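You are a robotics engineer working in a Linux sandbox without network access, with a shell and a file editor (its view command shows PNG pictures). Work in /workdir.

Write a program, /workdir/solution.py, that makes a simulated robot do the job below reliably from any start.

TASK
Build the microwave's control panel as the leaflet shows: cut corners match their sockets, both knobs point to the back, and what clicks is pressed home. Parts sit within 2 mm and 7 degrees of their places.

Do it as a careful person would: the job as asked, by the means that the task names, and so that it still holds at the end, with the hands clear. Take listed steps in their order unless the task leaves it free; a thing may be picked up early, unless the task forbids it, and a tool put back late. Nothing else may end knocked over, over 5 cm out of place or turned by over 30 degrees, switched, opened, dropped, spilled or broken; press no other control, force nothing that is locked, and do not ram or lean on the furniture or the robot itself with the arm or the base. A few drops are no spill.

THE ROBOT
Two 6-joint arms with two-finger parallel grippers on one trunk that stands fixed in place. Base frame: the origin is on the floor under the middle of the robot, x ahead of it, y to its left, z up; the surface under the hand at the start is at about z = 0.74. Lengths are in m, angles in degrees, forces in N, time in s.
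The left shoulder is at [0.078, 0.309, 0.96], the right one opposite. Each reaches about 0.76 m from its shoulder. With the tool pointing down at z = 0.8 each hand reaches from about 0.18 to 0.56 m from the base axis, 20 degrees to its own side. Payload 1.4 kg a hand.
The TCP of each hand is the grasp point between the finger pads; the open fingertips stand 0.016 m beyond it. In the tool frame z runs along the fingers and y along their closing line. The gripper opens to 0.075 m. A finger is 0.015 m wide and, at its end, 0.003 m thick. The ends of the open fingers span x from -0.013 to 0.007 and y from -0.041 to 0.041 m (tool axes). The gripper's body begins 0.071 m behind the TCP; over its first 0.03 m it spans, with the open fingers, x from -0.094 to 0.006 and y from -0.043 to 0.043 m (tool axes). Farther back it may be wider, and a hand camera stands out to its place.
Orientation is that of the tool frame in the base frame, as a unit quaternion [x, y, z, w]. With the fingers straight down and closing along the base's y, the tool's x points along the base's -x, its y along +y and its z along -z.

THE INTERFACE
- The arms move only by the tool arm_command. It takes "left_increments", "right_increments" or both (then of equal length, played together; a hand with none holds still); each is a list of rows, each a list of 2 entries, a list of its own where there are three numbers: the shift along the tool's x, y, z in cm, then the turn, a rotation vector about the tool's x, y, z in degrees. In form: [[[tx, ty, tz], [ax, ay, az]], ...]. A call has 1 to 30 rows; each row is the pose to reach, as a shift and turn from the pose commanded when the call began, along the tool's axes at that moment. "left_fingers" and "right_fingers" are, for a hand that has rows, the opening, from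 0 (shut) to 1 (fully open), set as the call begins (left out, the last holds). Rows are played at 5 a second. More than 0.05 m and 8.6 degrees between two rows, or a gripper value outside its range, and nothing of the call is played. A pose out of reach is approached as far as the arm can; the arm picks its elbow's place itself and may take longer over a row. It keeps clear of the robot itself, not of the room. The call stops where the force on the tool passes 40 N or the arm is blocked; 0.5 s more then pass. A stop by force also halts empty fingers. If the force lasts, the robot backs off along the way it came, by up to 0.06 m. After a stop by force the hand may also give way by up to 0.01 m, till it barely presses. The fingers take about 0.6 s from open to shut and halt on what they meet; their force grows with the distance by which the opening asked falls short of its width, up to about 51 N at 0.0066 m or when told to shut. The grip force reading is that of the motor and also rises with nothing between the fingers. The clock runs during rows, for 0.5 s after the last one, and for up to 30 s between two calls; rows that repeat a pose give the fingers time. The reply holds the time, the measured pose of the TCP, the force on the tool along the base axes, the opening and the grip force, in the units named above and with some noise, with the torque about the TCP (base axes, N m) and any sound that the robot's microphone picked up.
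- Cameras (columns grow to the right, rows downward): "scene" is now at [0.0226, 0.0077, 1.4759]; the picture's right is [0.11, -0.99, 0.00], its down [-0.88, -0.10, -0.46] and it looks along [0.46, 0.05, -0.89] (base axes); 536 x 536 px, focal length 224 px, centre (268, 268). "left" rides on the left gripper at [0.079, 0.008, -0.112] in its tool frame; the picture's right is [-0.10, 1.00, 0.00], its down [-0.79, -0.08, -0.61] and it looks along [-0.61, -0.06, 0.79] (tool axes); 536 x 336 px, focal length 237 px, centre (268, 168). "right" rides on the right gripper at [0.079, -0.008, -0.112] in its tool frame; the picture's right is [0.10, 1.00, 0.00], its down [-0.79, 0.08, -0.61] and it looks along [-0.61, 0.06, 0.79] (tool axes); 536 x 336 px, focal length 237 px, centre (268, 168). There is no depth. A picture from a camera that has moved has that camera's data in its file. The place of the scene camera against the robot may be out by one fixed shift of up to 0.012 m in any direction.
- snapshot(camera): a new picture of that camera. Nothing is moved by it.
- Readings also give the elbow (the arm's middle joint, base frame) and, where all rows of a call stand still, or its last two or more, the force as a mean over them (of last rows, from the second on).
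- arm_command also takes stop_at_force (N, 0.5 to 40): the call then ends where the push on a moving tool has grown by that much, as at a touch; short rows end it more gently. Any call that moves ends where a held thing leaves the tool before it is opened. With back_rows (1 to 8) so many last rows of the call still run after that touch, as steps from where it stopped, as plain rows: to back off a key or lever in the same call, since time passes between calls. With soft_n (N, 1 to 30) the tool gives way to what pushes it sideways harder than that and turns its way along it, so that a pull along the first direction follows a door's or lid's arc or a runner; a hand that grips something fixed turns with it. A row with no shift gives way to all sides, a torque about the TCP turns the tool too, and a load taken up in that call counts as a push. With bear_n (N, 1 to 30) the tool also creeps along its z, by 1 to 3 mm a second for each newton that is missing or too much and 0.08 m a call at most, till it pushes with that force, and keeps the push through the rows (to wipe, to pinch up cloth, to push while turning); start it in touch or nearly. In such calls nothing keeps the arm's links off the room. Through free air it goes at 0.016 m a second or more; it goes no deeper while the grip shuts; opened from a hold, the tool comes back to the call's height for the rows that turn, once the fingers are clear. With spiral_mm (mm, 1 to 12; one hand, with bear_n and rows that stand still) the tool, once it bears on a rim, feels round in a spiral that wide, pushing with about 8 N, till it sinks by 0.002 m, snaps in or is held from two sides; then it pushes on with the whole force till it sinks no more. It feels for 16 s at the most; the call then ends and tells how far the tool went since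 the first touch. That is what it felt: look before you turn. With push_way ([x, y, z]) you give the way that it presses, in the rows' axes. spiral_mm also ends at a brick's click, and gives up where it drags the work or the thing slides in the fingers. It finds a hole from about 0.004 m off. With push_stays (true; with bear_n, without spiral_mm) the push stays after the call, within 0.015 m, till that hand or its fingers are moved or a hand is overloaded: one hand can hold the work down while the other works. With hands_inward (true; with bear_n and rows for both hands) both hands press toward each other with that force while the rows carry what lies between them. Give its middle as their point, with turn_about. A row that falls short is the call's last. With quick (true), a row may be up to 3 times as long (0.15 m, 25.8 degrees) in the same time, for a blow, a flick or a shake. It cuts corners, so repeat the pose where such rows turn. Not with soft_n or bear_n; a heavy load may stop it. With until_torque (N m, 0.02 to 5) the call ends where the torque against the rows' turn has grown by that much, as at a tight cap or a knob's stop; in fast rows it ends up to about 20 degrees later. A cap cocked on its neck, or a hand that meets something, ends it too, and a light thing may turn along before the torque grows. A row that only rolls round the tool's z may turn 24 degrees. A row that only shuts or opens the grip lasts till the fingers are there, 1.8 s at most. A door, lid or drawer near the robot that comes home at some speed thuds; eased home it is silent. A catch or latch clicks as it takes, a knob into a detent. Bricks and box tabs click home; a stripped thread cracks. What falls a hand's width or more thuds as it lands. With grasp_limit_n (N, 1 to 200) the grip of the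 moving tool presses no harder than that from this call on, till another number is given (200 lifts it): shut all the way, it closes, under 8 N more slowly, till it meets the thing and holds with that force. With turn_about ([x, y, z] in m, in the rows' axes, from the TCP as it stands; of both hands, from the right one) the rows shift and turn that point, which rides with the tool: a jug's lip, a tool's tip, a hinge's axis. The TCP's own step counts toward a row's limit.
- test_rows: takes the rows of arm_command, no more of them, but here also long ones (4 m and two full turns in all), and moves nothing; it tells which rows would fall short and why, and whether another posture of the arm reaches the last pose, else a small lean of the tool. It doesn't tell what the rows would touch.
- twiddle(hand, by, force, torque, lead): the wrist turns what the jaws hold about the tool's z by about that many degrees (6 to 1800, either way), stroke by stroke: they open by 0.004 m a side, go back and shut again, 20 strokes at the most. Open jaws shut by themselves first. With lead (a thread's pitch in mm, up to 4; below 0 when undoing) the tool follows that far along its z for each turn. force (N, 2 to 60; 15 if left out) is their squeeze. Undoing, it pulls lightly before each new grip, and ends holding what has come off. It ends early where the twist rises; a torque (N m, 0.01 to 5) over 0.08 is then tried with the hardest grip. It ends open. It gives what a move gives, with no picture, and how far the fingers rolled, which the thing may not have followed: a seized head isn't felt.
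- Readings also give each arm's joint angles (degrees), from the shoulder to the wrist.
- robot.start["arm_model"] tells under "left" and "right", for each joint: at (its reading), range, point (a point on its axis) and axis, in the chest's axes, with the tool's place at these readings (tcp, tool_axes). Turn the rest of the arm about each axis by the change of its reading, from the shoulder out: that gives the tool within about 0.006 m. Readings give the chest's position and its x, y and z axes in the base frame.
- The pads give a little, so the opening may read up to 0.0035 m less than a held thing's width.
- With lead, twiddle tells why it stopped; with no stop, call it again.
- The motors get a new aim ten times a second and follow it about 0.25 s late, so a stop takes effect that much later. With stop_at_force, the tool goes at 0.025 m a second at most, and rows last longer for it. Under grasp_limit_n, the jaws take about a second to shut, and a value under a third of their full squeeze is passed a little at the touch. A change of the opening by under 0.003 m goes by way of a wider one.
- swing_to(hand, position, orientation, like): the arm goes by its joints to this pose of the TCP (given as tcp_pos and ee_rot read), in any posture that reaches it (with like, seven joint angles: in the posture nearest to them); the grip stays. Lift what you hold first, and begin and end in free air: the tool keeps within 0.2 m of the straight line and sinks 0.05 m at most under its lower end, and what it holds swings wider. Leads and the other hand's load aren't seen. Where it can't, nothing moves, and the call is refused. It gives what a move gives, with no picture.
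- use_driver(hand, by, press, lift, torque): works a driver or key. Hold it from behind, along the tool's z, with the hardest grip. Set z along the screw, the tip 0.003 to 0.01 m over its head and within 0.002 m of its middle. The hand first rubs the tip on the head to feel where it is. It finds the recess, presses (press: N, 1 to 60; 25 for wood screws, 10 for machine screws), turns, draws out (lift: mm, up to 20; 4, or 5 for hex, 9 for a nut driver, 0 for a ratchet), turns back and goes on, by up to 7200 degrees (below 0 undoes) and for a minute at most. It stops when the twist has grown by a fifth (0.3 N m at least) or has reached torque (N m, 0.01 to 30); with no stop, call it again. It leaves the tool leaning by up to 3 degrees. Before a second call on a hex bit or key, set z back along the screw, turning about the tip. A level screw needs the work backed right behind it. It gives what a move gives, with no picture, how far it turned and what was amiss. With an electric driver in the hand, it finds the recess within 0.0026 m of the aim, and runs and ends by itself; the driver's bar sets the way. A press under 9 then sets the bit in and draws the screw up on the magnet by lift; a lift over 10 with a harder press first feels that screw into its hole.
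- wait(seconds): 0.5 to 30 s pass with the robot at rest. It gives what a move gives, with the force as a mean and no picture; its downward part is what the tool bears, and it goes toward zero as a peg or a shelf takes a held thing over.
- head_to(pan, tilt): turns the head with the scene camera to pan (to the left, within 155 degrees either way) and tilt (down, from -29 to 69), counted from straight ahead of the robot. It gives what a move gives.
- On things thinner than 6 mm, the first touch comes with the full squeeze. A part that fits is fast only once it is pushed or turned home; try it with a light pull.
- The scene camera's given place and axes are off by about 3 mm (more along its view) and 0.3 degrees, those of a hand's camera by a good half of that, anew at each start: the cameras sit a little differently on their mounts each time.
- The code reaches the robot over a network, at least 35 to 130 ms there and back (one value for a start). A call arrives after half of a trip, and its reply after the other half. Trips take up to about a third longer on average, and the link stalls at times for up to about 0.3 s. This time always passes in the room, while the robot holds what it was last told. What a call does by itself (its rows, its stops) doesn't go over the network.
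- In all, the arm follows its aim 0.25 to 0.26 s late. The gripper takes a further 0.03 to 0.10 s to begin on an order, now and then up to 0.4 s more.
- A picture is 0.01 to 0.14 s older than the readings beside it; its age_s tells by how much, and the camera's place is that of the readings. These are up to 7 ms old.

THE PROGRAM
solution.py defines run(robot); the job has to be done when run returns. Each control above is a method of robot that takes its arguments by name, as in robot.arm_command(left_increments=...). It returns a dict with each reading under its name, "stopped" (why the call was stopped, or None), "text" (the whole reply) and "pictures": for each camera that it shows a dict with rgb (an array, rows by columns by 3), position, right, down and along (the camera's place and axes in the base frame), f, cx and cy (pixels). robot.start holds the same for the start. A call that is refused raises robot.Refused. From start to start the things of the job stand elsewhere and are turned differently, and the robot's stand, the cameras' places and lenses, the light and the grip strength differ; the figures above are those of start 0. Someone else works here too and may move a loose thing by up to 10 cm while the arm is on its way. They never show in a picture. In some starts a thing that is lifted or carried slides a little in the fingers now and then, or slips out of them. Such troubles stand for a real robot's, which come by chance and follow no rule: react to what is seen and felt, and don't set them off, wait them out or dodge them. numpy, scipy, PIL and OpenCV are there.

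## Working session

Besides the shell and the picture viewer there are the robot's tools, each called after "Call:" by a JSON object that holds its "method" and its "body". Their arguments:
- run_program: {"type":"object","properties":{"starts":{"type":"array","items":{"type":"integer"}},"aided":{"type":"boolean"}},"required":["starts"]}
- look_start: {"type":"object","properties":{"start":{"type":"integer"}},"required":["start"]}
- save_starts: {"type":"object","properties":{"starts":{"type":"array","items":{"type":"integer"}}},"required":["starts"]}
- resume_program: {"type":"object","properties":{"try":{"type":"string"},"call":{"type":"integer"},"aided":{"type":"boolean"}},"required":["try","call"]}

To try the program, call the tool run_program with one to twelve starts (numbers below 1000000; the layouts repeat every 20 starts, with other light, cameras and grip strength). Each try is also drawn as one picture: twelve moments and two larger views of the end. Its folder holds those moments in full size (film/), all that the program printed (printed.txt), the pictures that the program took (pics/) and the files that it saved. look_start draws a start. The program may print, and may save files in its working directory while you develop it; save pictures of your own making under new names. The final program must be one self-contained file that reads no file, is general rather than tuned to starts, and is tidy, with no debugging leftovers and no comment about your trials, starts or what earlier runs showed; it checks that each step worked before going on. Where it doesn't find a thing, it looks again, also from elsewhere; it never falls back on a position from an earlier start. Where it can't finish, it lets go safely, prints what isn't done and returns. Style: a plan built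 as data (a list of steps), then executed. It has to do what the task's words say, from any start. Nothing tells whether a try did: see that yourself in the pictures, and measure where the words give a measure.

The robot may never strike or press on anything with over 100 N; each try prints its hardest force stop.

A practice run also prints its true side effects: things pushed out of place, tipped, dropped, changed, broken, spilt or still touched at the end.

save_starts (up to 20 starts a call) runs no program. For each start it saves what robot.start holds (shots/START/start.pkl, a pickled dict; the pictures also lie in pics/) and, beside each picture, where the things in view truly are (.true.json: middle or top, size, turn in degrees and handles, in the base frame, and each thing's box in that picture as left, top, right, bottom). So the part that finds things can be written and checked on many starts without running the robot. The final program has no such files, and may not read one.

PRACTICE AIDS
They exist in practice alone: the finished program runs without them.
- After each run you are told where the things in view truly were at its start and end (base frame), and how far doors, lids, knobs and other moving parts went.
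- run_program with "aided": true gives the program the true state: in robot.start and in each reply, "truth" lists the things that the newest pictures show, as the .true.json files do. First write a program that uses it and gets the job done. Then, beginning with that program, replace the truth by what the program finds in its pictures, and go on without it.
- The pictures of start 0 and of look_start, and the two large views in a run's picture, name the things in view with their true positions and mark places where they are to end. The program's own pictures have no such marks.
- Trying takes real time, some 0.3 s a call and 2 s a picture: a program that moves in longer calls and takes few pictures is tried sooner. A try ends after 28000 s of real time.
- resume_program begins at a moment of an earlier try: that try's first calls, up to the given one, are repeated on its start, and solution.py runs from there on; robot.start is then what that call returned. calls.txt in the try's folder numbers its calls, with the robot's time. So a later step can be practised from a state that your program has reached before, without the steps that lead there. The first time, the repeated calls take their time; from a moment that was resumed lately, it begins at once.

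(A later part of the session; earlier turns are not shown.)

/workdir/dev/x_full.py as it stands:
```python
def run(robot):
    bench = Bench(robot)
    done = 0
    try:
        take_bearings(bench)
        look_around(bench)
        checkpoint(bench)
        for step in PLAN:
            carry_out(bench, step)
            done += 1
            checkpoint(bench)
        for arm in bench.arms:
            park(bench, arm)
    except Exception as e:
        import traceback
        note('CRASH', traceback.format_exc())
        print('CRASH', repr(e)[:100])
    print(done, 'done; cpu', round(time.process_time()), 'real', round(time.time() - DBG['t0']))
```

```bash
cd /workdir; wc -l src/*.py dev/x_full.py dev/dbg.py
```

```text
  103 src/a_geometry.py
   80 src/b_shapes.py
  133 src/c_parts.py
   40 src/d_kinematics.py
  152 src/e_fitting.py
  231 src/f_arm.py
  330 src/g_seeing.py
   87 src/h_planning.py
  120 src/i_routes.py
  251 src/j_handling.py
  275 src/k_seating.py
  129 src/l_job.py
   18 dev/x_full.py
   56 dev/dbg.py
 2005 total
```

```bash
cd /workdir; cat src/a_geometry.py src/b_shapes.py src/c_parts.py
```

```text
"""Builds the microwave's control panel with two arms and their hand cameras.

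Lengths are in mm and angles in degrees. The world frame is the base frame, lowered to the table top.
A pose is a 4 x 4 matrix. A part's frame has its origin under the part's middle; on the finished panel
its x runs from left to right and its y points to the back.
"""
import re
from dataclasses import dataclass

import cv2
import numpy as np
from scipy.spatial.transform import Rotation

# ---------------------------------------------------------------- geometry

UP = np.array([0.0, 0.0, 1.0])


def rot(vector):
    return Rotation.from_rotvec(np.reshape(vector, (-1, 3)), degrees=True).as_matrix().reshape(np.shape(vector) + (3,))


def turn(axis, angle):
    """Rotations about the x, y or z axis (0, 1, 2); the angle may be an array."""
    angle = np.radians(angle)
    R = np.zeros(np.shape(angle) + (3, 3))
    i, j = (axis + 1) % 3, (axis + 2) % 3
    R[..., axis, axis] = 1
    R[..., i, i] = R[..., j, j] = np.cos(angle)
    R[..., j, i] = np.sin(angle)
    R[..., i, j] = -R[..., j, i]
    return R


def frame(p=(0, 0, 0), R=None, yaw=0.0):
    R = turn(2, yaw) if R is None else R
    T = np.zeros(np.broadcast_shapes(np.shape(p)[:-1], R.shape[:-2]) + (4, 4))
    T[..., :3, :3], T[..., :3, 3], T[..., 3, 3] = R, p, 1
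    return T


def inv(T):
    R = np.swapaxes(T[..., :3, :3], -1, -2)
    return frame(-(R @ T[..., :3, 3:])[..., 0], R)


def apply(T, X):
    X = np.asarray(X, float)
    return X @ np.swapaxes(T[..., :3, :3], -1, -2) + (T[..., None, :3, 3] if X.ndim > 1 else T[..., :3, 3])


def nudge(d):
    """The pose for a shift and a rotation vector."""
    d = np.asarray(d, float)
    return frame(d[..., :3], rot(d[..., 3:]))


def gap(A, B):
    """The shift and rotation vector from pose A to pose B, along A's axes."""
    D = inv(A) @ B
    vector = Rotation.from_matrix(D[..., :3, :3].reshape(-1, 3, 3)).as_rotvec(degrees=True)
    return np.concatenate([D[..., :3, 3], vector.reshape(D.shape[:-2] + (3,))], -1)


def carry_over(T):
    """The matrix that turns a small nudge of the frame T into the same motion as a nudge of its parent frame."""
    R = T[:3, :3]
    return np.block([[R, np.radians(np.cross(T[:3, 3], R.T).T)], [np.zeros((3, 3)), R]])


def raised(T, height):
    return frame(np.multiply.outer(height, UP)) @ T


def yaw_of(T):
    return np.degrees(np.arctan2(T[..., 1, 0], T[..., 0, 0]))


def tilt_of(T):
    return np.degrees(np.arccos(np.clip(T[..., 2, 2], -1, 1)))


def level(T, z=0.0):
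    return frame([T[0, 3], T[1, 3], z], yaw=yaw_of(T))


def apart(A, B):
    return np.linalg.norm(A[..., :2, 3] - B[..., :2, 3], axis=-1)


def wrap(angle, period=360.0):
    return (angle + period / 2) % period - period / 2


def unit(v):
    return v / np.maximum(np.linalg.norm(v, axis=-1, keepdims=True), 1e-9)


def pointing(heading, pitch):
    """Tool axes with the fingers down, the camera looking along the heading and the fingers lifted toward it by the pitch."""
    return turn(2, heading) @ turn(1, 180 - np.asarray(pitch, float))


# ---------------------------------------------------------------- shapes

PAINT = dict(table=(105, 122, 148), board=(35, 125, 55), cream=(205, 195, 175), steel=(140, 138, 130),
             black=(50, 50, 52), white=(215, 212, 205), red=(205, 40, 40), green=(35, 140, 50), pane=(65, 95, 65),
             orange=(205, 120, 35), brown=(115, 70, 45), wood=(160, 110, 70), blue=(45, 95, 175),
             zinc=(150, 143, 115), brass=(150, 125, 50), fascia=(185, 185, 185))
PAINTS = list(PAINT)
RGB = np.array(list(PAINT.values()), float)


def rect(width, depth, cut=0.0, at=(0, 0)):
    x, y = width / 2, depth / 2
    corner = [(x, y - cut), (x - cut, y)] if cut else [(x, y)]
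    return np.array([(-x, -y), (x, -y), *corner, (-x, y)]) + at


def span(x0, x1, y0, y1):
    return rect(abs(x1 - x0), abs(y1 - y0), at=((x0 + x1) / 2, (y0 + y1) / 2))


def disc(diameter, at=(0, 0), corners=16):
    angle = np.arange(corners) * 2 * np.pi / corners
    return diameter / 2 * np.c_[np.cos(angle), np.sin(angle)] + at


def grown(outline, by):
    after = unit(np.roll(outline, -1, 0) - outline)[:, ::-1] * [1, -1]
    before = np.roll(after, 1, 0)
    return outline + by * (before + after) / (1 + (before * after).sum(1))[:, None]


def prism(outline, z0, z1, paint, top=None, T=np.eye(4)):
    """A convex solid: its lower corners, its upper corners and its paint."""
    top = outline if top is None else top
    return apply(T, np.c_[outline, np.full(len(top), z0)]), apply(T, np.c_[top, np.full(len(top), z1)]), paint


def decal(outline, z, paint):
    return prism(outline, z - 0.2, z + 0.05, paint)


def ring(inner, outer, z0, z1, paint):
    return [prism(np.array([outer[i - 1], outer[i], inner[i], inner[i - 1]]), z0, z1, paint) for i in range(len(inner))]


class Shape:
    """Convex solids, with their faces for casting rays and points along their edges for fitting."""

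    def __init__(self, solids, step=1.5):
        normals, offsets, paints, self.first, points = [], [], [], [], []
        for low, high, paint in solids:
            n = len(low)
            sides = unit(np.cross(np.roll(low, -1, 0) - low, high - low))
            top = unit(np.cross(high, np.roll(high, -1, 0)).sum(0))
            self.first.append(len(normals))
            normals += [*sides, top, -top]
            offsets += [*(sides * low).sum(1), top @ high[0], -top @ low[0]]
            paints += [PAINTS.index(paint)] * (n + 2)
            for i in range(n if step else 0):
                j = (i + 1) % n
                for a, b, other, rounded in ((low[i], low[j], -top, 0), (high[i], high[j], top, 0), (low[j], high[j], sides[j], n > 12)):
                    count = int(np.linalg.norm(b - a) / step + 0.61)
                    points += [np.r_[a + (b - a) * (k + 0.5) / count, unit(b - a), sides[i], other, rounded] for k in range(count)]
        self.solids, self.normals, self.offsets, self.paints = solids, np.array(normals), np.array(offsets), np.array(paints)
        self.points, self.tangents, self.face_a, self.face_b, rounded = np.hsplit(np.reshape(points, (-1, 13)), [3, 6, 9, 12])
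        self.rounded = rounded[:, 0] > 0
        self.corners = np.vstack([np.vstack(solid[:2]) for solid in solids])

    def cast(self, T, rays):
        """Depth and face at which a camera's rays meet the shape, posed at T before it (inf and -1 for a miss)."""
        slope = (self.normals @ T[:3, :3].T).astype('f4') @ rays.T.astype('f4')
        slope[slope == 0] = 1e-9
        meet = (self.offsets - self.normals @ inv(T)[:3, 3]).astype('f4')[:, None] / slope
        enter = np.where(slope < 0, meet, np.float32(-1e9))
        near = np.maximum.reduceat(enter, self.first)
        far = np.minimum.reduceat(np.where(slope > 0, meet, np.float32(1e9)), self.first)
        depth = np.where((near < far) & (near > 0), near, np.inf).min(0)
        return depth, np.where(np.isfinite(depth), (enter == depth).argmax(0), -1)


# ---------------------------------------------------------------- the parts, the board and the hand


@dataclass
class Grip:
    """Where the fingers take a part: along its x, at which heading, how wide, with their tips how high, and how much wider they may open."""
    x: float
    heading: float
    width: float
    tip: float
    room: float = 20.0


@dataclass(eq=False)
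class Kind:
    """A sort of part; it looks the same when turned by its period."""
    name: str
    colour: str
    shape: Shape
    period: float
    grips: list

    def __post_init__(self):
        self.size = np.ptp(self.shape.corners, axis=0)
        self.round = any(grip.heading % 90 for grip in self.grips)


def box_grips(width, depth, tip):
    return [Grip(0, heading, width if heading % 180 else depth, tip) for heading in (-90, 0, 90, 180)]


def round_grips(diameter, tip):
    return [Grip(0, heading, diameter, tip) for heading in range(-150, 181, 30)]


def shafted(outline, paint):
    return Shape([prism(outline, 0, 15.9, paint), prism(disc(11.3), 15.9, 17.7, 'brass'), prism(disc(5.6), 15.9, 33.7, 'steel')])


def capped(base, shoulder, cap, height, paint, marks=()):
    return Shape([prism(base, 0, shoulder, paint), prism(cap, shoulder, height - 1.5, paint),
                  prism(cap, height - 1.5, height, paint, grown(cap, -1.5)), *marks])


def knob(diameter):
    pointer = span(-1, 1, 0.13 * diameter, 0.45 * diameter)
    return Shape([prism(disc(diameter - 0.3, corners=32), 0, 16.9, 'white'), decal(pointer, 17.3, 'black')])


def fascia():
    def block(x0, x1, y0, y1, z0=13.2):
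        return prism(span(x0, x1, y0, y1), z0, 16, 'fascia')

    solids, x = [block(-160, 160, -29.1, -27, 0), block(-160, 160, 27, 29.1, 0)], -160
    for at, width, depth in ((-114, 43.6, 19.7), (-44, 8, 8), (14, 8, 8), (74, 14.8, 20.7), (98, 14.8, 20.7), (126, 19.7, 27.8)):
        left, right = at - width / 2, at + width / 2
        solids += [block(x, left, -27, 27), block(left, right, depth / 2, 27), block(left, right, -27, -depth / 2)]
        x = right
    return Shape(solids + [block(x, 160, -27, 27)], 2.5)


def fuse():
    lying = frame([0, 0, 3], turn(0, 90))
    return Shape([prism(disc(6), -10, 10, 'white', T=lying), prism(disc(6.2), 10, 16, 'steel', T=lying),
                  prism(disc(6.2), -16, -10, 'steel', T=lying)], 1.0)


def board():
    solids = [prism(rect(329.1, 67.3), -BOARD_TOP, -1.4, 'black'), prism(rect(319.2, 57.5), -1.4, 0, 'board')]
    for x, outline in ((-114, rect(50, 28, 7)), (-74, rect(16, 22, 5)), (-44, rect(30, 34, 8)), (14, rect(42, 42, 10)),
                       (50, disc(16)), (74, rect(12, 20)), (98, rect(12, 20)), (126, rect(24, 34))):
        solids += ring(grown(outline, 0.67) + (x, 0), grown(outline, 2.6) + (x, 0), 0, RIM, 'cream')
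    for x in POSTS[:, 0]:
        solids += [prism(disc(11.1, (x, 0)), 0, 7.5, 'cream'), prism(disc(6, (x, 0)), 7.5, 18, 'cream')]
    return Shape(solids, 2.5)


def fingers(opening, step=0.0):
    solids = []
    for side in (-1, 1):
        tip, middle, root = (span(x0, x1, side * (opening / 2 + y0), side * (opening / 2 + y1))
                             for x0, x1, y0, y1 in ((-7, 4.6, 0.4, 3.3), (-25.6, 6.9, -0.4, 6.9), (-73, 7.3, 6.2, 22.3)))
        solids += [prism(middle, -14, 16, 'black', tip), prism(root, -52, -14, 'black', middle)]
    return Shape(solids, step)


def palm(opening):
    half = opening / 2
    return Shape([prism(span(-100, 9, -max(48, half + 24), max(48, half + 24)), -110, -60, 'black')]
                 + [prism(span(-80, 8, side * (half + 4), side * (half + 24)), -60, -52, 'black') for side in (-1, 1)], 0)


BOARD_TOP, RIM, GROOVE = 16.6, 4.75, 12.0
POSTS = np.array([(-151.0, 0, 0), (151.0, 0, 0)])
BOARD = board()
CLIPS = Shape([prism(span(-22.5, -13.5, side * 9.5, side * 15.5), 0, 11, 'steel') for side in (-1, 1)], 0)
BOLT_TABS = Shape([prism(rect(376, 26), -BOARD_TOP, -8, 'black')], 0)
STRIPES = [decal(rect(11, 1.5, at=(0, y)), 30.5, 'white') for y in (-4, 0, 4)]

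FUSE = Kind('fuse', 'white', fuse(), 180, [Grip(0, heading, 32, 0.8) for heading in (0, 180)])
BLOCK = Kind('grooved block', 'warm', Shape([prism(rect(40, 16), 0, 14, 'wood')]), 180, [])
BUZZER = Kind('buzzer', 'dark', Shape([prism(disc(15.7, corners=24), 0, 12.9, 'black'), decal(disc(3, corners=8), 12.9, 'steel')], 1.0),
              30, round_grips(16, 6.5))
RELAY = Kind('relay', 'warm', Shape([prism(rect(16, 22, 5.1), 0, 16.1, 'orange')], 1.0), 360, box_grips(16, 22, 7.5))
DISPLAY = Kind('display module', 'blue', Shape([prism(rect(49.7, 27.7, 7), 0, 16.7, 'blue'), decal(rect(38, 16), 16.7, 'black')]),
               360, box_grips(50, 28, 7.5))
TIMER = Kind('timer', 'zinc', shafted(rect(42, 42, 10), 'zinc'), 360, box_grips(42, 42, 7.5))
SELECTOR = Kind('selector', 'warm', shafted(rect(30, 34, 8), 'brown'), 360, box_grips(30, 34, 7.5))
SWITCH = Kind('microswitch', 'dark', Shape([prism(rect(11.9, 19.9), 0, 13.1, 'black'), prism(rect(4, 6), 13.1, 15.5, 'white')], 1.0),
              180, box_grips(12, 20, 6.5))
PLUNGER = Kind('door plunger', 'dark', capped(rect(24, 34), 17.6, rect(18.7, 26.7), 30.5, 'black', STRIPES), 180, box_grips(24, 34, 8))
START_KEY = Kind('start keycap', 'green', capped(rect(16.8, 24.8), 8.3, rect(13.5, 19.6), 21.6, 'green'), 180, box_grips(13.7, 19.8, 12))
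STOP_KEY = Kind('stop keycap', 'red', capped(rect(16.8, 24.8), 8.3, rect(13.5, 19.6), 21.6, 'red'), 180, box_grips(13.7, 19.8, 12))
FASCIA = Kind('fascia', 'white', fascia(), 360, [Grip(x, heading, 58, 5) for x in (-30, 0, 30) for heading in (0, 180)]
              + [Grip(x, heading, width, 9.5, 11) for x, width in ((98.8, 34.8), (-147.9, 24.2), (147.9, 24.2)) for heading in (-90, 90)])
BEZEL = Kind('bezel', 'dark', Shape(ring(rect(42.8, 18.3), rect(51.8, 27.8), 3.1, 11.2, 'black') + [prism(rect(42.8, 18.3), 0, 3.4, 'pane')]),
             180, box_grips(52, 28, 4.8))
SMALL_KNOB = Kind('small knob', 'white', knob(28), 360, round_grips(28, 5))
LARGE_KNOB = Kind('large knob', 'white', knob(38), 360, round_grips(38, 5))
KNOBS = (SMALL_KNOB, LARGE_KNOB)
KINDS = (FUSE, BLOCK, BUZZER, RELAY, DISPLAY, TIMER, SELECTOR, SWITCH, PLUNGER, START_KEY, STOP_KEY, FASCIA, BEZEL, SMALL_KNOB, LARGE_KNOB)


@dataclass(eq=False)
class Thing:
    """A part in the world, with how well and from how far it was last seen."""
    kind: Kind
    pose: np.ndarray
    score: float = 1.0
    distance: float = 0.0
    fitted: bool = False
```

```bash
cd /workdir; cat src/d_kinematics.py src/e_fitting.py src/f_arm.py
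```

```text
# ---------------------------------------------------------------- kinematics

SHOULDER_OUT, UPPER_ARM, FOREARM, FOREARM_BEND, WRIST_LINK = 20.0, 264.0, 252.2, 13.76, 74.0
WRIST_TO_TCP = np.array([44.0, 0.0, 166.3])
JOINT_LOW = np.array([-140.0, -85.0, 27.0, -86.0, -86.0, -116.0])
JOINT_HIGH = np.array([140.0, 116.0, 172.0, 86.0, 86.0, 116.0])


def forward(q):
    """The tool pose, from the point where the arm's first axis passes the shoulder's height."""
    q = np.asarray(q, float)
    upper, fore, wrist = q[..., 1], q[..., 1] + q[..., 2] - FOREARM_BEND, q[..., 1:4].sum(-1)
    p = UPPER_ARM * turn(1, upper)[..., 2] + FOREARM * turn(1, fore)[..., 2] + WRIST_LINK * turn(1, wrist)[..., 2]
    R = turn(1, wrist) @ turn(0, q[..., 4]) @ turn(2, q[..., 5])
    return frame(yaw=q[..., 0]) @ frame(p + [SHOULDER_OUT, 0, 0] + R @ WRIST_TO_TCP, R)


def inverse(T):
    """The joint angles for tool poses; the elbow's is below its limit where the arm is too short."""
    centre = T[..., :3, 3] - T[..., :3, :3] @ WRIST_TO_TCP
    azimuth = np.degrees(np.arctan2(centre[..., 1], centre[..., 0]))
    R = turn(2, -azimuth) @ T[..., :3, :3]
    wrist = np.arctan2(R[..., 0, 2], R[..., 2, 2]) % (2 * np.pi)
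    out = np.hypot(centre[..., 0], centre[..., 1]) - SHOULDER_OUT - WRIST_LINK * np.sin(wrist)
    up = centre[..., 2] - WRIST_LINK * np.cos(wrist)
    cosine = (out ** 2 + up ** 2 - UPPER_ARM ** 2 - FOREARM ** 2) / (2 * UPPER_ARM * FOREARM)
    bend = np.arccos(np.clip(cosine, -1, 1))
    upper = np.arctan2(out, up) - np.arctan2(FOREARM * np.sin(bend), UPPER_ARM + FOREARM * np.cos(bend))
    elbow = bend + np.radians(FOREARM_BEND)
    side, roll = -np.arcsin(np.clip(R[..., 1, 2], -1, 1)), np.arctan2(R[..., 1, 0], R[..., 1, 1])
    return np.degrees(np.stack([np.radians(azimuth), upper, elbow, wrist - upper - elbow, side, roll], -1))


def jacobian(q):
    """Shift and turn of the tool along the base's axes for a degree of each joint."""
    T = forward(q)
    local = gap(T, forward(q + 0.01 * np.eye(6))) * 100
    return np.vstack([T[:3, :3] @ local[:, :3].T, T[:3, :3] @ local[:, 3:].T])


# ---------------------------------------------------------------- fitting shapes to pictures


def sample(image, uv):
    uv = uv.astype('f4')
    return cv2.remap(image, uv[..., 0], uv[..., 1], cv2.INTER_LINEAR, borderMode=cv2.BORDER_REPLICATE)


def tone(rgb):
    """Brightness, warmth and greenness, all as logarithms."""
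    r, g, b = np.moveaxis(np.log(rgb + 8.0), -1, 0)
    return np.stack([(r + g + b) / 3, r - b, g - (r + b) / 2], -1).astype('f4')


def knowledge(*sigmas):
    return np.diag(np.array(sigmas, float) ** -2)


class View:
    """A picture with the world pose of its camera and the shapes (in the camera's frame) that always block it."""

    def __init__(self, picture, pose, blockers=()):
        self.rgb = np.asarray(picture['rgb'])[:, :, :3].astype('f4')
        self.focus, self.centre = picture['f'], np.array([picture['cx'], picture['cy']]) - 0.5
        self.size = np.array(self.rgb.shape[1::-1])
        self.tone = tone(self.rgb)
        self.pose, self.blockers = pose, list(blockers)

    def project(self, P):
        return P[..., :2] / np.maximum(P[..., 2:], 1.0) * self.focus + self.centre

    def pixel(self, X):
        return self.project(apply(inv(self.pose), X))

    def rays(self, uv):
        return np.concatenate([(uv - self.centre) / self.focus, np.ones_like(uv[..., :1])], -1)

    def ground(self, uv, height):
        """Where the rays through these pixels come down to that height."""
        rays = self.rays(np.asarray(uv, float)) @ self.pose[:3, :3].T
        return self.pose[:3, 3] + rays * (height - self.pose[2, 3]) / np.minimum(rays[..., 2:], -1e-3)

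    def inside(self, uv, margin=3):
        return ((uv > margin) & (uv < self.size - 1 - margin)).all(-1)

    def cover(self, shapes, margin=0):
        """The pixels of shapes that are posed in the camera's frame."""
        mask = np.zeros(self.rgb.shape[:2], 'u1')
        for shape, T in shapes:
            for low, high, _ in shape.solids:
                P = apply(T, np.vstack([low, high]))
                if P[:, 2].max() > 10:
                    uv = self.project(np.c_[P[:, :2], np.maximum(P[:, 2], 10)])
                    cv2.fillConvexPoly(mask, cv2.convexHull(np.round(uv * 8).astype('i4')), 1, shift=3)
        return cv2.dilate(mask, np.ones((2 * margin + 1,) * 2, 'u1')) > 0


class Edges:
    """The edge points that a view shows of a shape at T before the camera, and how they move with a nudge of T."""

    def __init__(self, view, shape, T, blockers=(), margin=3):
        eye = inv(T)[:3, 3] - shape.points
        a, b = (eye * shape.face_a).sum(1) > 0, (eye * shape.face_b).sum(1) > 0
        P = apply(T, shape.points)
        uv = view.project(P)
        normal = unit(view.project(P + shape.tangents @ T[:3, :3].T) - uv)[:, ::-1] * [1, -1]
        index = np.flatnonzero(np.where(shape.rounded, a != b, a | b) & (P[:, 2] > 20) & view.inside(uv, margin))
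        index = index[shape.cast(T, view.rays(uv[index]))[0] > P[index, 2] - 0.4]
        for other, pose in blockers:
            near = view.project(apply(pose, other.corners))
            suspect = index[((uv[index] > near.min(0) - 3) & (uv[index] < near.max(0) + 3)).all(1)]
            for side in (-2, 2) if len(suspect) else ():
                depth = other.cast(pose, view.rays(uv[suspect] + side * normal[suspect]))[0]
                index = np.setdiff1d(index, suspect[depth < P[suspect, 2] - 1])
        faces = np.array([shape.cast(T, view.rays(uv[index] + side * normal[index]))[1] for side in (-0.8, 0.8)])
        paints = np.where(faces < 0, 0, shape.paints[faces])
        creased = (paints[0] > 0) & ((shape.normals[faces[0]] * shape.normals[faces[1]]).sum(1) < 0.8)
        keep = (paints[0] != paints[1]) | creased
        self.index, self.paints = index[keep], paints[:, keep]
        self.P, self.uv, self.normal = P[self.index], uv[self.index], normal[self.index]
        self.painted = self.paints[0] != self.paints[1]
        slope = np.c_[self.normal, -(self.normal * self.P[:, :2]).sum(1) / self.P[:, 2]] * view.focus / self.P[:, 2:] @ T[:3, :3]
        self.J = np.c_[slope, np.radians(np.cross(shape.points[self.index], slope))]

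    def steps(self, view, reach, by_paint):
        """For each point, the four strongest colour steps across the edge: their distances in pixels and their weights."""
        along = np.arange(-reach - 1, reach + 1.01, 0.5)
        line = self.uv[:, None] + along[:, None] * self.normal[:, None]
        sideways = (self.normal[:, ::-1] * [1, -1])[:, None]
        profile = sum(sample(view.rgb, line + k * sideways) for k in (-1, 0, 1)) / 3
        change = profile[:, 3:] + profile[:, 2:-1] - profile[:, 1:-2] - profile[:, :-3]
        if by_paint:
            strength = np.maximum((change * unit(RGB[self.paints[1]] - RGB[self.paints[0]])[:, None]).sum(2), 0)
        else:
            strength = np.linalg.norm(change, axis=2)
        before, peak, after = strength[:, :-2], strength[:, 1:-1], strength[:, 2:]
        at = along[2:-3] + 0.25 + 0.25 * (before - after) / np.minimum(before + after - 2 * peak, -1e-6)
        peak = np.where((peak > before) & (peak >= after), peak, 0)
        best = np.argsort(-peak, 1)[:, :4]
        weight = np.minimum(np.take_along_axis(peak, best, 1) / 40, 1) ** 2 * np.where(self.painted, 1, 0.5)[:, None]
        return np.take_along_axis(at, best, 1).clip(-reach - 1, reach + 1), weight


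@dataclass
class Fit:
    pose: np.ndarray
    information: np.ndarray
    support: float
    count: int


def fit_edges(view, shape, T, prior, blockers=(), reaches=(4, 2.5), expected=None, by_paint=False, bias=np.zeros((6, 6))):
    """Moves the shape, posed at T before the camera, onto the picture's edges, held to the expected pose by the prior."""
    expected = T if expected is None else expected
    for reach in reaches:
        edges = Edges(view, shape, T, view.blockers + list(blockers))
        if len(edges.uv) < 8:
            return Fit(T, np.zeros((6, 6)), 0.0, 0)
        at, weight = edges.steps(view, reach, by_paint)
        pull, move = prior @ gap(T, expected), np.zeros(6)
        for sigma in np.geomspace(reach / 2, 0.7, 6):
            share = weight * np.exp(-0.5 * ((at - (edges.J @ move)[:, None]) / sigma) ** 2)
            share /= share.sum(1, keepdims=True) + 0.15
            information = edges.J.T @ (edges.J * share.sum(1, keepdims=True)) / (2 * sigma ** 2)
            soften = np.linalg.inv(np.eye(6) + information @ bias)
            information = soften @ information
            move = np.linalg.solve(information + prior, soften @ edges.J.T @ (share * at).sum(1) / (2 * sigma ** 2) + pull)
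        T = T @ nudge(move)
    counted = edges.painted if edges.painted.any() else slice(None)
    return Fit(T, information, share.sum(1)[counted].mean(), len(edges.uv))


def search_edges(view, shape, T, spread, rng, blockers=()):
    """A cross-entropy search for the pose, within that covariance of T, at which the paints change where they should."""
    edges = Edges(view, shape, T, view.blockers + list(blockers))
    chosen = rng.permutation(np.flatnonzero(edges.painted))[:300]
    if len(chosen) < 20:
        return T
    scale = np.array([0.6, 1.2, 1.2], 'f4')
    points, normal = shape.points[edges.index[chosen]], edges.normal[chosen]
    way = unit((tone(RGB)[edges.paints[1, chosen]] - tone(RGB)[edges.paints[0, chosen]]) * scale) * scale
    mean, prior = np.zeros(6), np.linalg.inv(spread)
    for blur in (5, 4, 3, 2.5, 2, 1.5, 1, 1):
        soft = cv2.GaussianBlur(view.tone, (0, 0), blur * 0.7)
        moves = rng.multivariate_normal(mean, spread, 800)
        uv = view.project(apply(T @ nudge(moves), points))
        step = ((sample(soft, uv + blur * normal) - sample(soft, uv - blur * normal)) * way).sum(2)
        best = moves[np.argsort(0.004 * (moves @ prior * moves).sum(1) - np.tanh(step / 0.35).mean(1))[:40]]
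        mean, spread = best.mean(0), np.cov(best.T) * 1.4 + 1e-6 * np.eye(6)
    return T @ nudge(mean)


# ---------------------------------------------------------------- the arms

TABLE_HEIGHT = 740.0
FULL_OPENING = 75.0
STIFFNESS = np.array([80.0, 80, 80, 10, 10, 10])
FRICTION = np.array([0.27, 0.9, 0.65, 0.4, 0.35, 0.36])
BACKLASH = np.array([0.13, 0.05, 0.0, 0.0, 0.08, 0.05])
JOINT_GRAIN = np.array([0.03, 0.06, 0.1, 0.12, 0.1, 0.25])
# An arm's errors: joint offsets, shift and tilt of its root, nudge of its camera, backlash.
ERROR_SIGMAS = np.r_[[3.0] * 6, 5, 5, 10, 0.2, 0.2, 0.3, 0.3, 0.8, 0.15, 0.15, 0.15, [0.05] * 6]


class Trouble(Exception):
    """Something went other than planned; the step is taken up again from what can be seen."""


class Stopped(Trouble):
    """The robot ended a move by itself."""


class Arm:
    """Moves one soft arm to world poses, allowing for its calibration errors and for the friction in its joints."""

    def __init__(self, robot, side, sounds):
        self.robot, self.side, self.sounds = robot, side, sounds
        start = robot.start
        first, second = 1000 * (start['chest position'] + np.array(start['arm_model'][side]['point'][:2]) @ start['chest axes'])
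        self.root = frame([first[0], first[1], second[2]])
        self.outward = np.sign(first[1])
        self.errors = np.zeros(len(ERROR_SIGMAS))
        self.friction, self.sag, self.way, self.load = FRICTION.copy(), np.zeros(6), np.zeros(6), np.zeros(6)
        self.sightings, self.held, self.in_hand, self.hand_doubt, self.support = [], None, None, None, 0.0
        self.read(start)
        self.aim, self.adrift = self.q.copy(), False
        picture = start['pictures'][side]
        axes = Rotation.from_matrix(np.c_[picture['right'], picture['down'], picture['along']]).as_matrix()
        self.given_mount = inv(self.root @ forward(self.q)) @ frame(1000 * np.array(picture['position']), axes)

    def read(self, reply):
        tool = frame(1000 * np.array(reply[f'{self.side}_tcp_pos']), Rotation.from_quat(reply[f'{self.side}_ee_rot']).as_matrix())
        self.q = inverse(inv(self.root) @ tool)
        self.opening = 1000 * reply[f'{self.side}_opening']
        self.reply = reply

    def footing(self, errors):
        tilt = np.concatenate([errors[..., 6:11], np.zeros_like(errors[..., :1])], -1)
        return raised(self.root, -TABLE_HEIGHT) @ nudge(tilt)

    @staticmethod
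    def true_joints(q, aim, errors):
        return q + errors[..., :6] - (BACKLASH + errors[..., 17:]) * np.tanh((aim - q) / 0.15)

    def camera_for(self, q, aim, errors):
        return self.footing(errors) @ forward(self.true_joints(q, aim, errors)) @ self.given_mount @ nudge(errors[..., 11:17])

    @property
    def joints(self):
        return self.true_joints(self.q, self.aim, self.errors)

    @property
    def mount(self):
        return self.given_mount @ nudge(self.errors[11:17])

    @property
    def pose(self):
        return self.pose_at(self.joints)

    def pose_at(self, joints):
        return self.footing(self.errors) @ forward(joints)

    def joints_at(self, T):
        return inverse(inv(self.footing(self.errors)) @ T)

    def leeway(self, T):
        """How far the joints stay from their limits at these poses."""
        joints = self.joints_at(T)
        read = joints - self.errors[:6]
        return np.minimum(np.minimum(read, joints) - JOINT_LOW, JOINT_HIGH - read).min(-1)

    def play(self, aims, opening=None, **options):
        """Sends joint aims as rows, with more between those that lie far apart, and notes what is heard meanwhile."""
        if opening is not None:
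            options[f'{self.side}_fingers'] = float(np.clip(opening / FULL_OPENING, 0, 1))
        aims = np.vstack([self.aim, aims])
        steps = gap(forward(aims[:-1]), forward(aims[1:]))
        counts = np.maximum(np.linalg.norm(steps[:, :3], axis=1) // 44, np.linalg.norm(steps[:, 3:], axis=1) // 7.5) + 1
        aims = between(aims, np.r_[0, np.cumsum(counts)], np.arange(1, counts.sum() + 1))
        for rows in np.array_split(aims, -(-len(aims) // 30)):
            reply = self.robot.arm_command(**{f'{self.side}_increments': as_rows(gap(forward(self.aim), forward(rows)))}, **options)
            self.read(reply)
            self.aim = rows[-1]
            self.sounds += re.findall('snap|pop', ' '.join(re.findall('heard:.*', reply['text'])))
            trace_call(self, reply)  #D
            self.adrift |= bool(reply['stopped']) or 'out of reach' in reply['text']
            if reply['stopped']:
                self.aim, self.way, self.load = self.q.copy(), np.zeros(6), np.zeros(6)
                raise Stopped(f"the {self.side} arm was stopped: {reply['stopped']}")
            if any(float(length) > 0.0025 for length in re.findall(r'short by ([\d.]+) m', reply['text'])):
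                raise Trouble(f'the {self.side} arm fell short')

    def realign(self):
        """Makes sure, in free air, that the robot's commanded pose is the aim on record."""
        if self.adrift:
            self.aim, self.way, self.load = self.q.copy(), np.zeros(6), np.zeros(6)
            T = self.root @ forward(self.aim)
            self.read(self.robot.swing_to(hand=self.side, position=(T[:3, 3] / 1000).tolist(), like=list(self.reply[f'{self.side}_joint angles']),
                                          orientation=Rotation.from_matrix(T[:3, :3]).as_quat().tolist()))
            trace_call(self, self.reply)  #D
            note('NOTE realigned', self.aim - self.q)  #D
            self.adrift = False

    def relax(self):
        """Takes all push off the hand where it stands."""
        aim, self.way, self.load = self.q + self.sag, np.zeros(6), np.zeros(6)
        self.play(np.linspace(self.aim, aim, 4)[1:])

    def aims_along(self, path):
        """The aims for true joint angles: each joint is aimed past its goal by what friction holds back. Also tells which joints move."""
        before = self.joints
        aims, aim, turned_at = [], self.aim - self.load, before
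        for joints in path:
            moving = np.abs(joints - turned_at) > JOINT_GRAIN
            self.way = np.where(moving, np.sign(joints - turned_at), self.way)
            turned_at = np.where(moving, joints, turned_at)
            aim = np.where(turned_at != before, joints - self.errors[:6] + self.sag + self.way * self.friction, aim)
            aims.append(aim)
        return np.array(aims), turned_at != before

    def follow(self, path, opening=None, pace=1.0, learn=True):
        """Goes along true joint angles, easing in and out, and learns from where the joints come to rest."""
        path = np.vstack([self.joints, path])
        poses = forward(path)
        steps = gap(poses[:-1], poses[1:])
        effort = np.max([np.linalg.norm(steps[:, :3], axis=1) / 36, np.linalg.norm(steps[:, 3:], axis=1) / 5.5,
                         np.abs(np.diff(path, axis=0)).max(1) / 9], axis=0) / pace
        marks = np.r_[0, np.cumsum(effort + 1e-9)]
        count = 1
        while (strides := np.minimum(1, np.minimum(0.4 * np.arange(1, count + 1), 0.06 * 2.5 ** np.arange(count)[::-1]))).sum() < marks[-1]:
            count += 1
        aims, moved = self.aims_along(between(path, marks, np.cumsum(strides) / strides.sum() * marks[-1]))
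        before = (self.q, self.aim, self.sag, self.friction, path[0])  #D
        self.load = np.zeros(6)
        self.play(aims, opening)
        trace_move(self, before, aims, path, moved, learn)  #D
        if learn:
            miss = np.where(moved, path[-1] - self.joints, 0).clip(-0.6, 0.6)
            self.friction = (self.friction + 0.06 * self.way * miss).clip(0.4 * FRICTION, 2 * FRICTION)
            self.sag = (self.sag + 0.3 * miss).clip(-3, 3)

    def work(self, strokes, at):
        """Goes through strokes of (rows, tool pose, force), pushing with that world force at the tool's point `at`.

        The joints are springs, so aiming them off by the torque that the force needs gives the force without tilting the hand.
        """
        keys = [np.r_[self.joints, self.load]]
        for _, T, force in strokes:
            joints = self.joints_at(T)
            J = jacobian(joints)
            torque = J[:3].T @ force + np.radians(J[3:].T @ np.cross(T[:3, :3] @ at, force))
            keys.append(np.r_[joints, np.degrees(np.degrees(torque) / 1000 / STIFFNESS)])
        marks = np.cumsum([0] + [rows for rows, _, _ in strokes])
        path, loads = np.hsplit(between(np.array(keys), marks, np.arange(1, marks[-1] + 1)), 2)
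        aims, self.load = self.aims_along(path)[0] + loads, loads[-1]
        self.play(aims)

    def glide(self, T, opening=None, pace=0.6, learn=True):
        """Goes straight to a pose."""
        if self.leeway(T) < -4:
            raise Trouble(f'the {self.side} arm does not reach there')
        way = gap(self.pose, T)
        count = int(np.linalg.norm(way) / 10) + 1
        path = self.joints_at(self.pose @ nudge(np.outer(np.arange(1, count + 1) / count, way)))
        self.follow(path, opening, pace, learn)

    def settle(self, T, sideways, upward):
        for _ in range(5):
            miss = self.pose[:3, 3] - T[:3, 3]
            note('  settle', miss)  #D
            if np.hypot(*miss[:2]) < sideways and abs(miss[2]) < upward:
                break
            self.glide(T, pace=0.2)

    def grip(self, opening, **options):
        self.play([self.aim] * 4, opening, **options)

    def allows(self, path):
        """Whether the robot would go along these joint angles without meeting itself."""
        steps = gap(forward(self.aim), forward(path - self.errors[:6]))
        try:
            text = self.robot.test_rows(**{f'{self.side}_increments': as_rows(steps)})['text']
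        except self.robot.Refused:
            return False
        DBG['calls'] += 1  #D
        if 'short' in text: note('  test', text)  #D
        return 'short' not in text


def between(points, marks, times):
    return np.stack([np.interp(times, marks, column) for column in points.T], -1)


def as_rows(steps):
    return [[(step[:3] / 10).tolist(), step[3:].tolist()] for step in steps]


def calibrate(arms, board, board_sigmas, rounds):
    """Fits both arms' errors and the board's place to the sightings of the board. Returns the place and the covariance."""
    count = len(ERROR_SIGMAS)
    x = np.concatenate([arm.errors for arm in arms] + [np.zeros(3)])
    prior = knowledge(*ERROR_SIGMAS, *ERROR_SIGMAS, *board_sigmas)
    for _ in range(rounds):
        normal, slope = prior.copy(), -prior @ x
        for i, arm in enumerate(arms):
            if not arm.sightings:
                continue
            q, aim, camera, whitener = (np.array(column) for column in zip(*arm.sightings))
            columns = np.r_[i * count + np.arange(count), 2 * count + np.arange(3)]
            trials = (x[columns] + np.vstack([np.zeros(len(columns)), 1e-3 * np.eye(len(columns))]))[:, None]
            place = board @ frame(trials[..., -3:] * [1, 1, 0], yaw=trials[..., -1])
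            miss = (whitener @ gap(place @ camera, arm.camera_for(q, aim, trials[..., :count]))[..., None])[..., 0]
            size = np.linalg.norm(miss[0], axis=1, keepdims=True)
            miss /= np.sqrt(1 + (size / max(4, 2 * np.median(size))) ** 2)
            J = (miss[1:] - miss[0]).reshape(len(columns), -1) / 1e-3
            normal[np.ix_(columns, columns)] += J @ J.T
            slope[columns] -= J @ miss[0].ravel()
        x = x + np.linalg.solve(normal, slope)
    for i, arm in enumerate(arms):
        arm.errors = x[i * count:(i + 1) * count]
    return board @ frame([x[-3], x[-2], 0], yaw=x[-1]), np.linalg.inv(normal)
```

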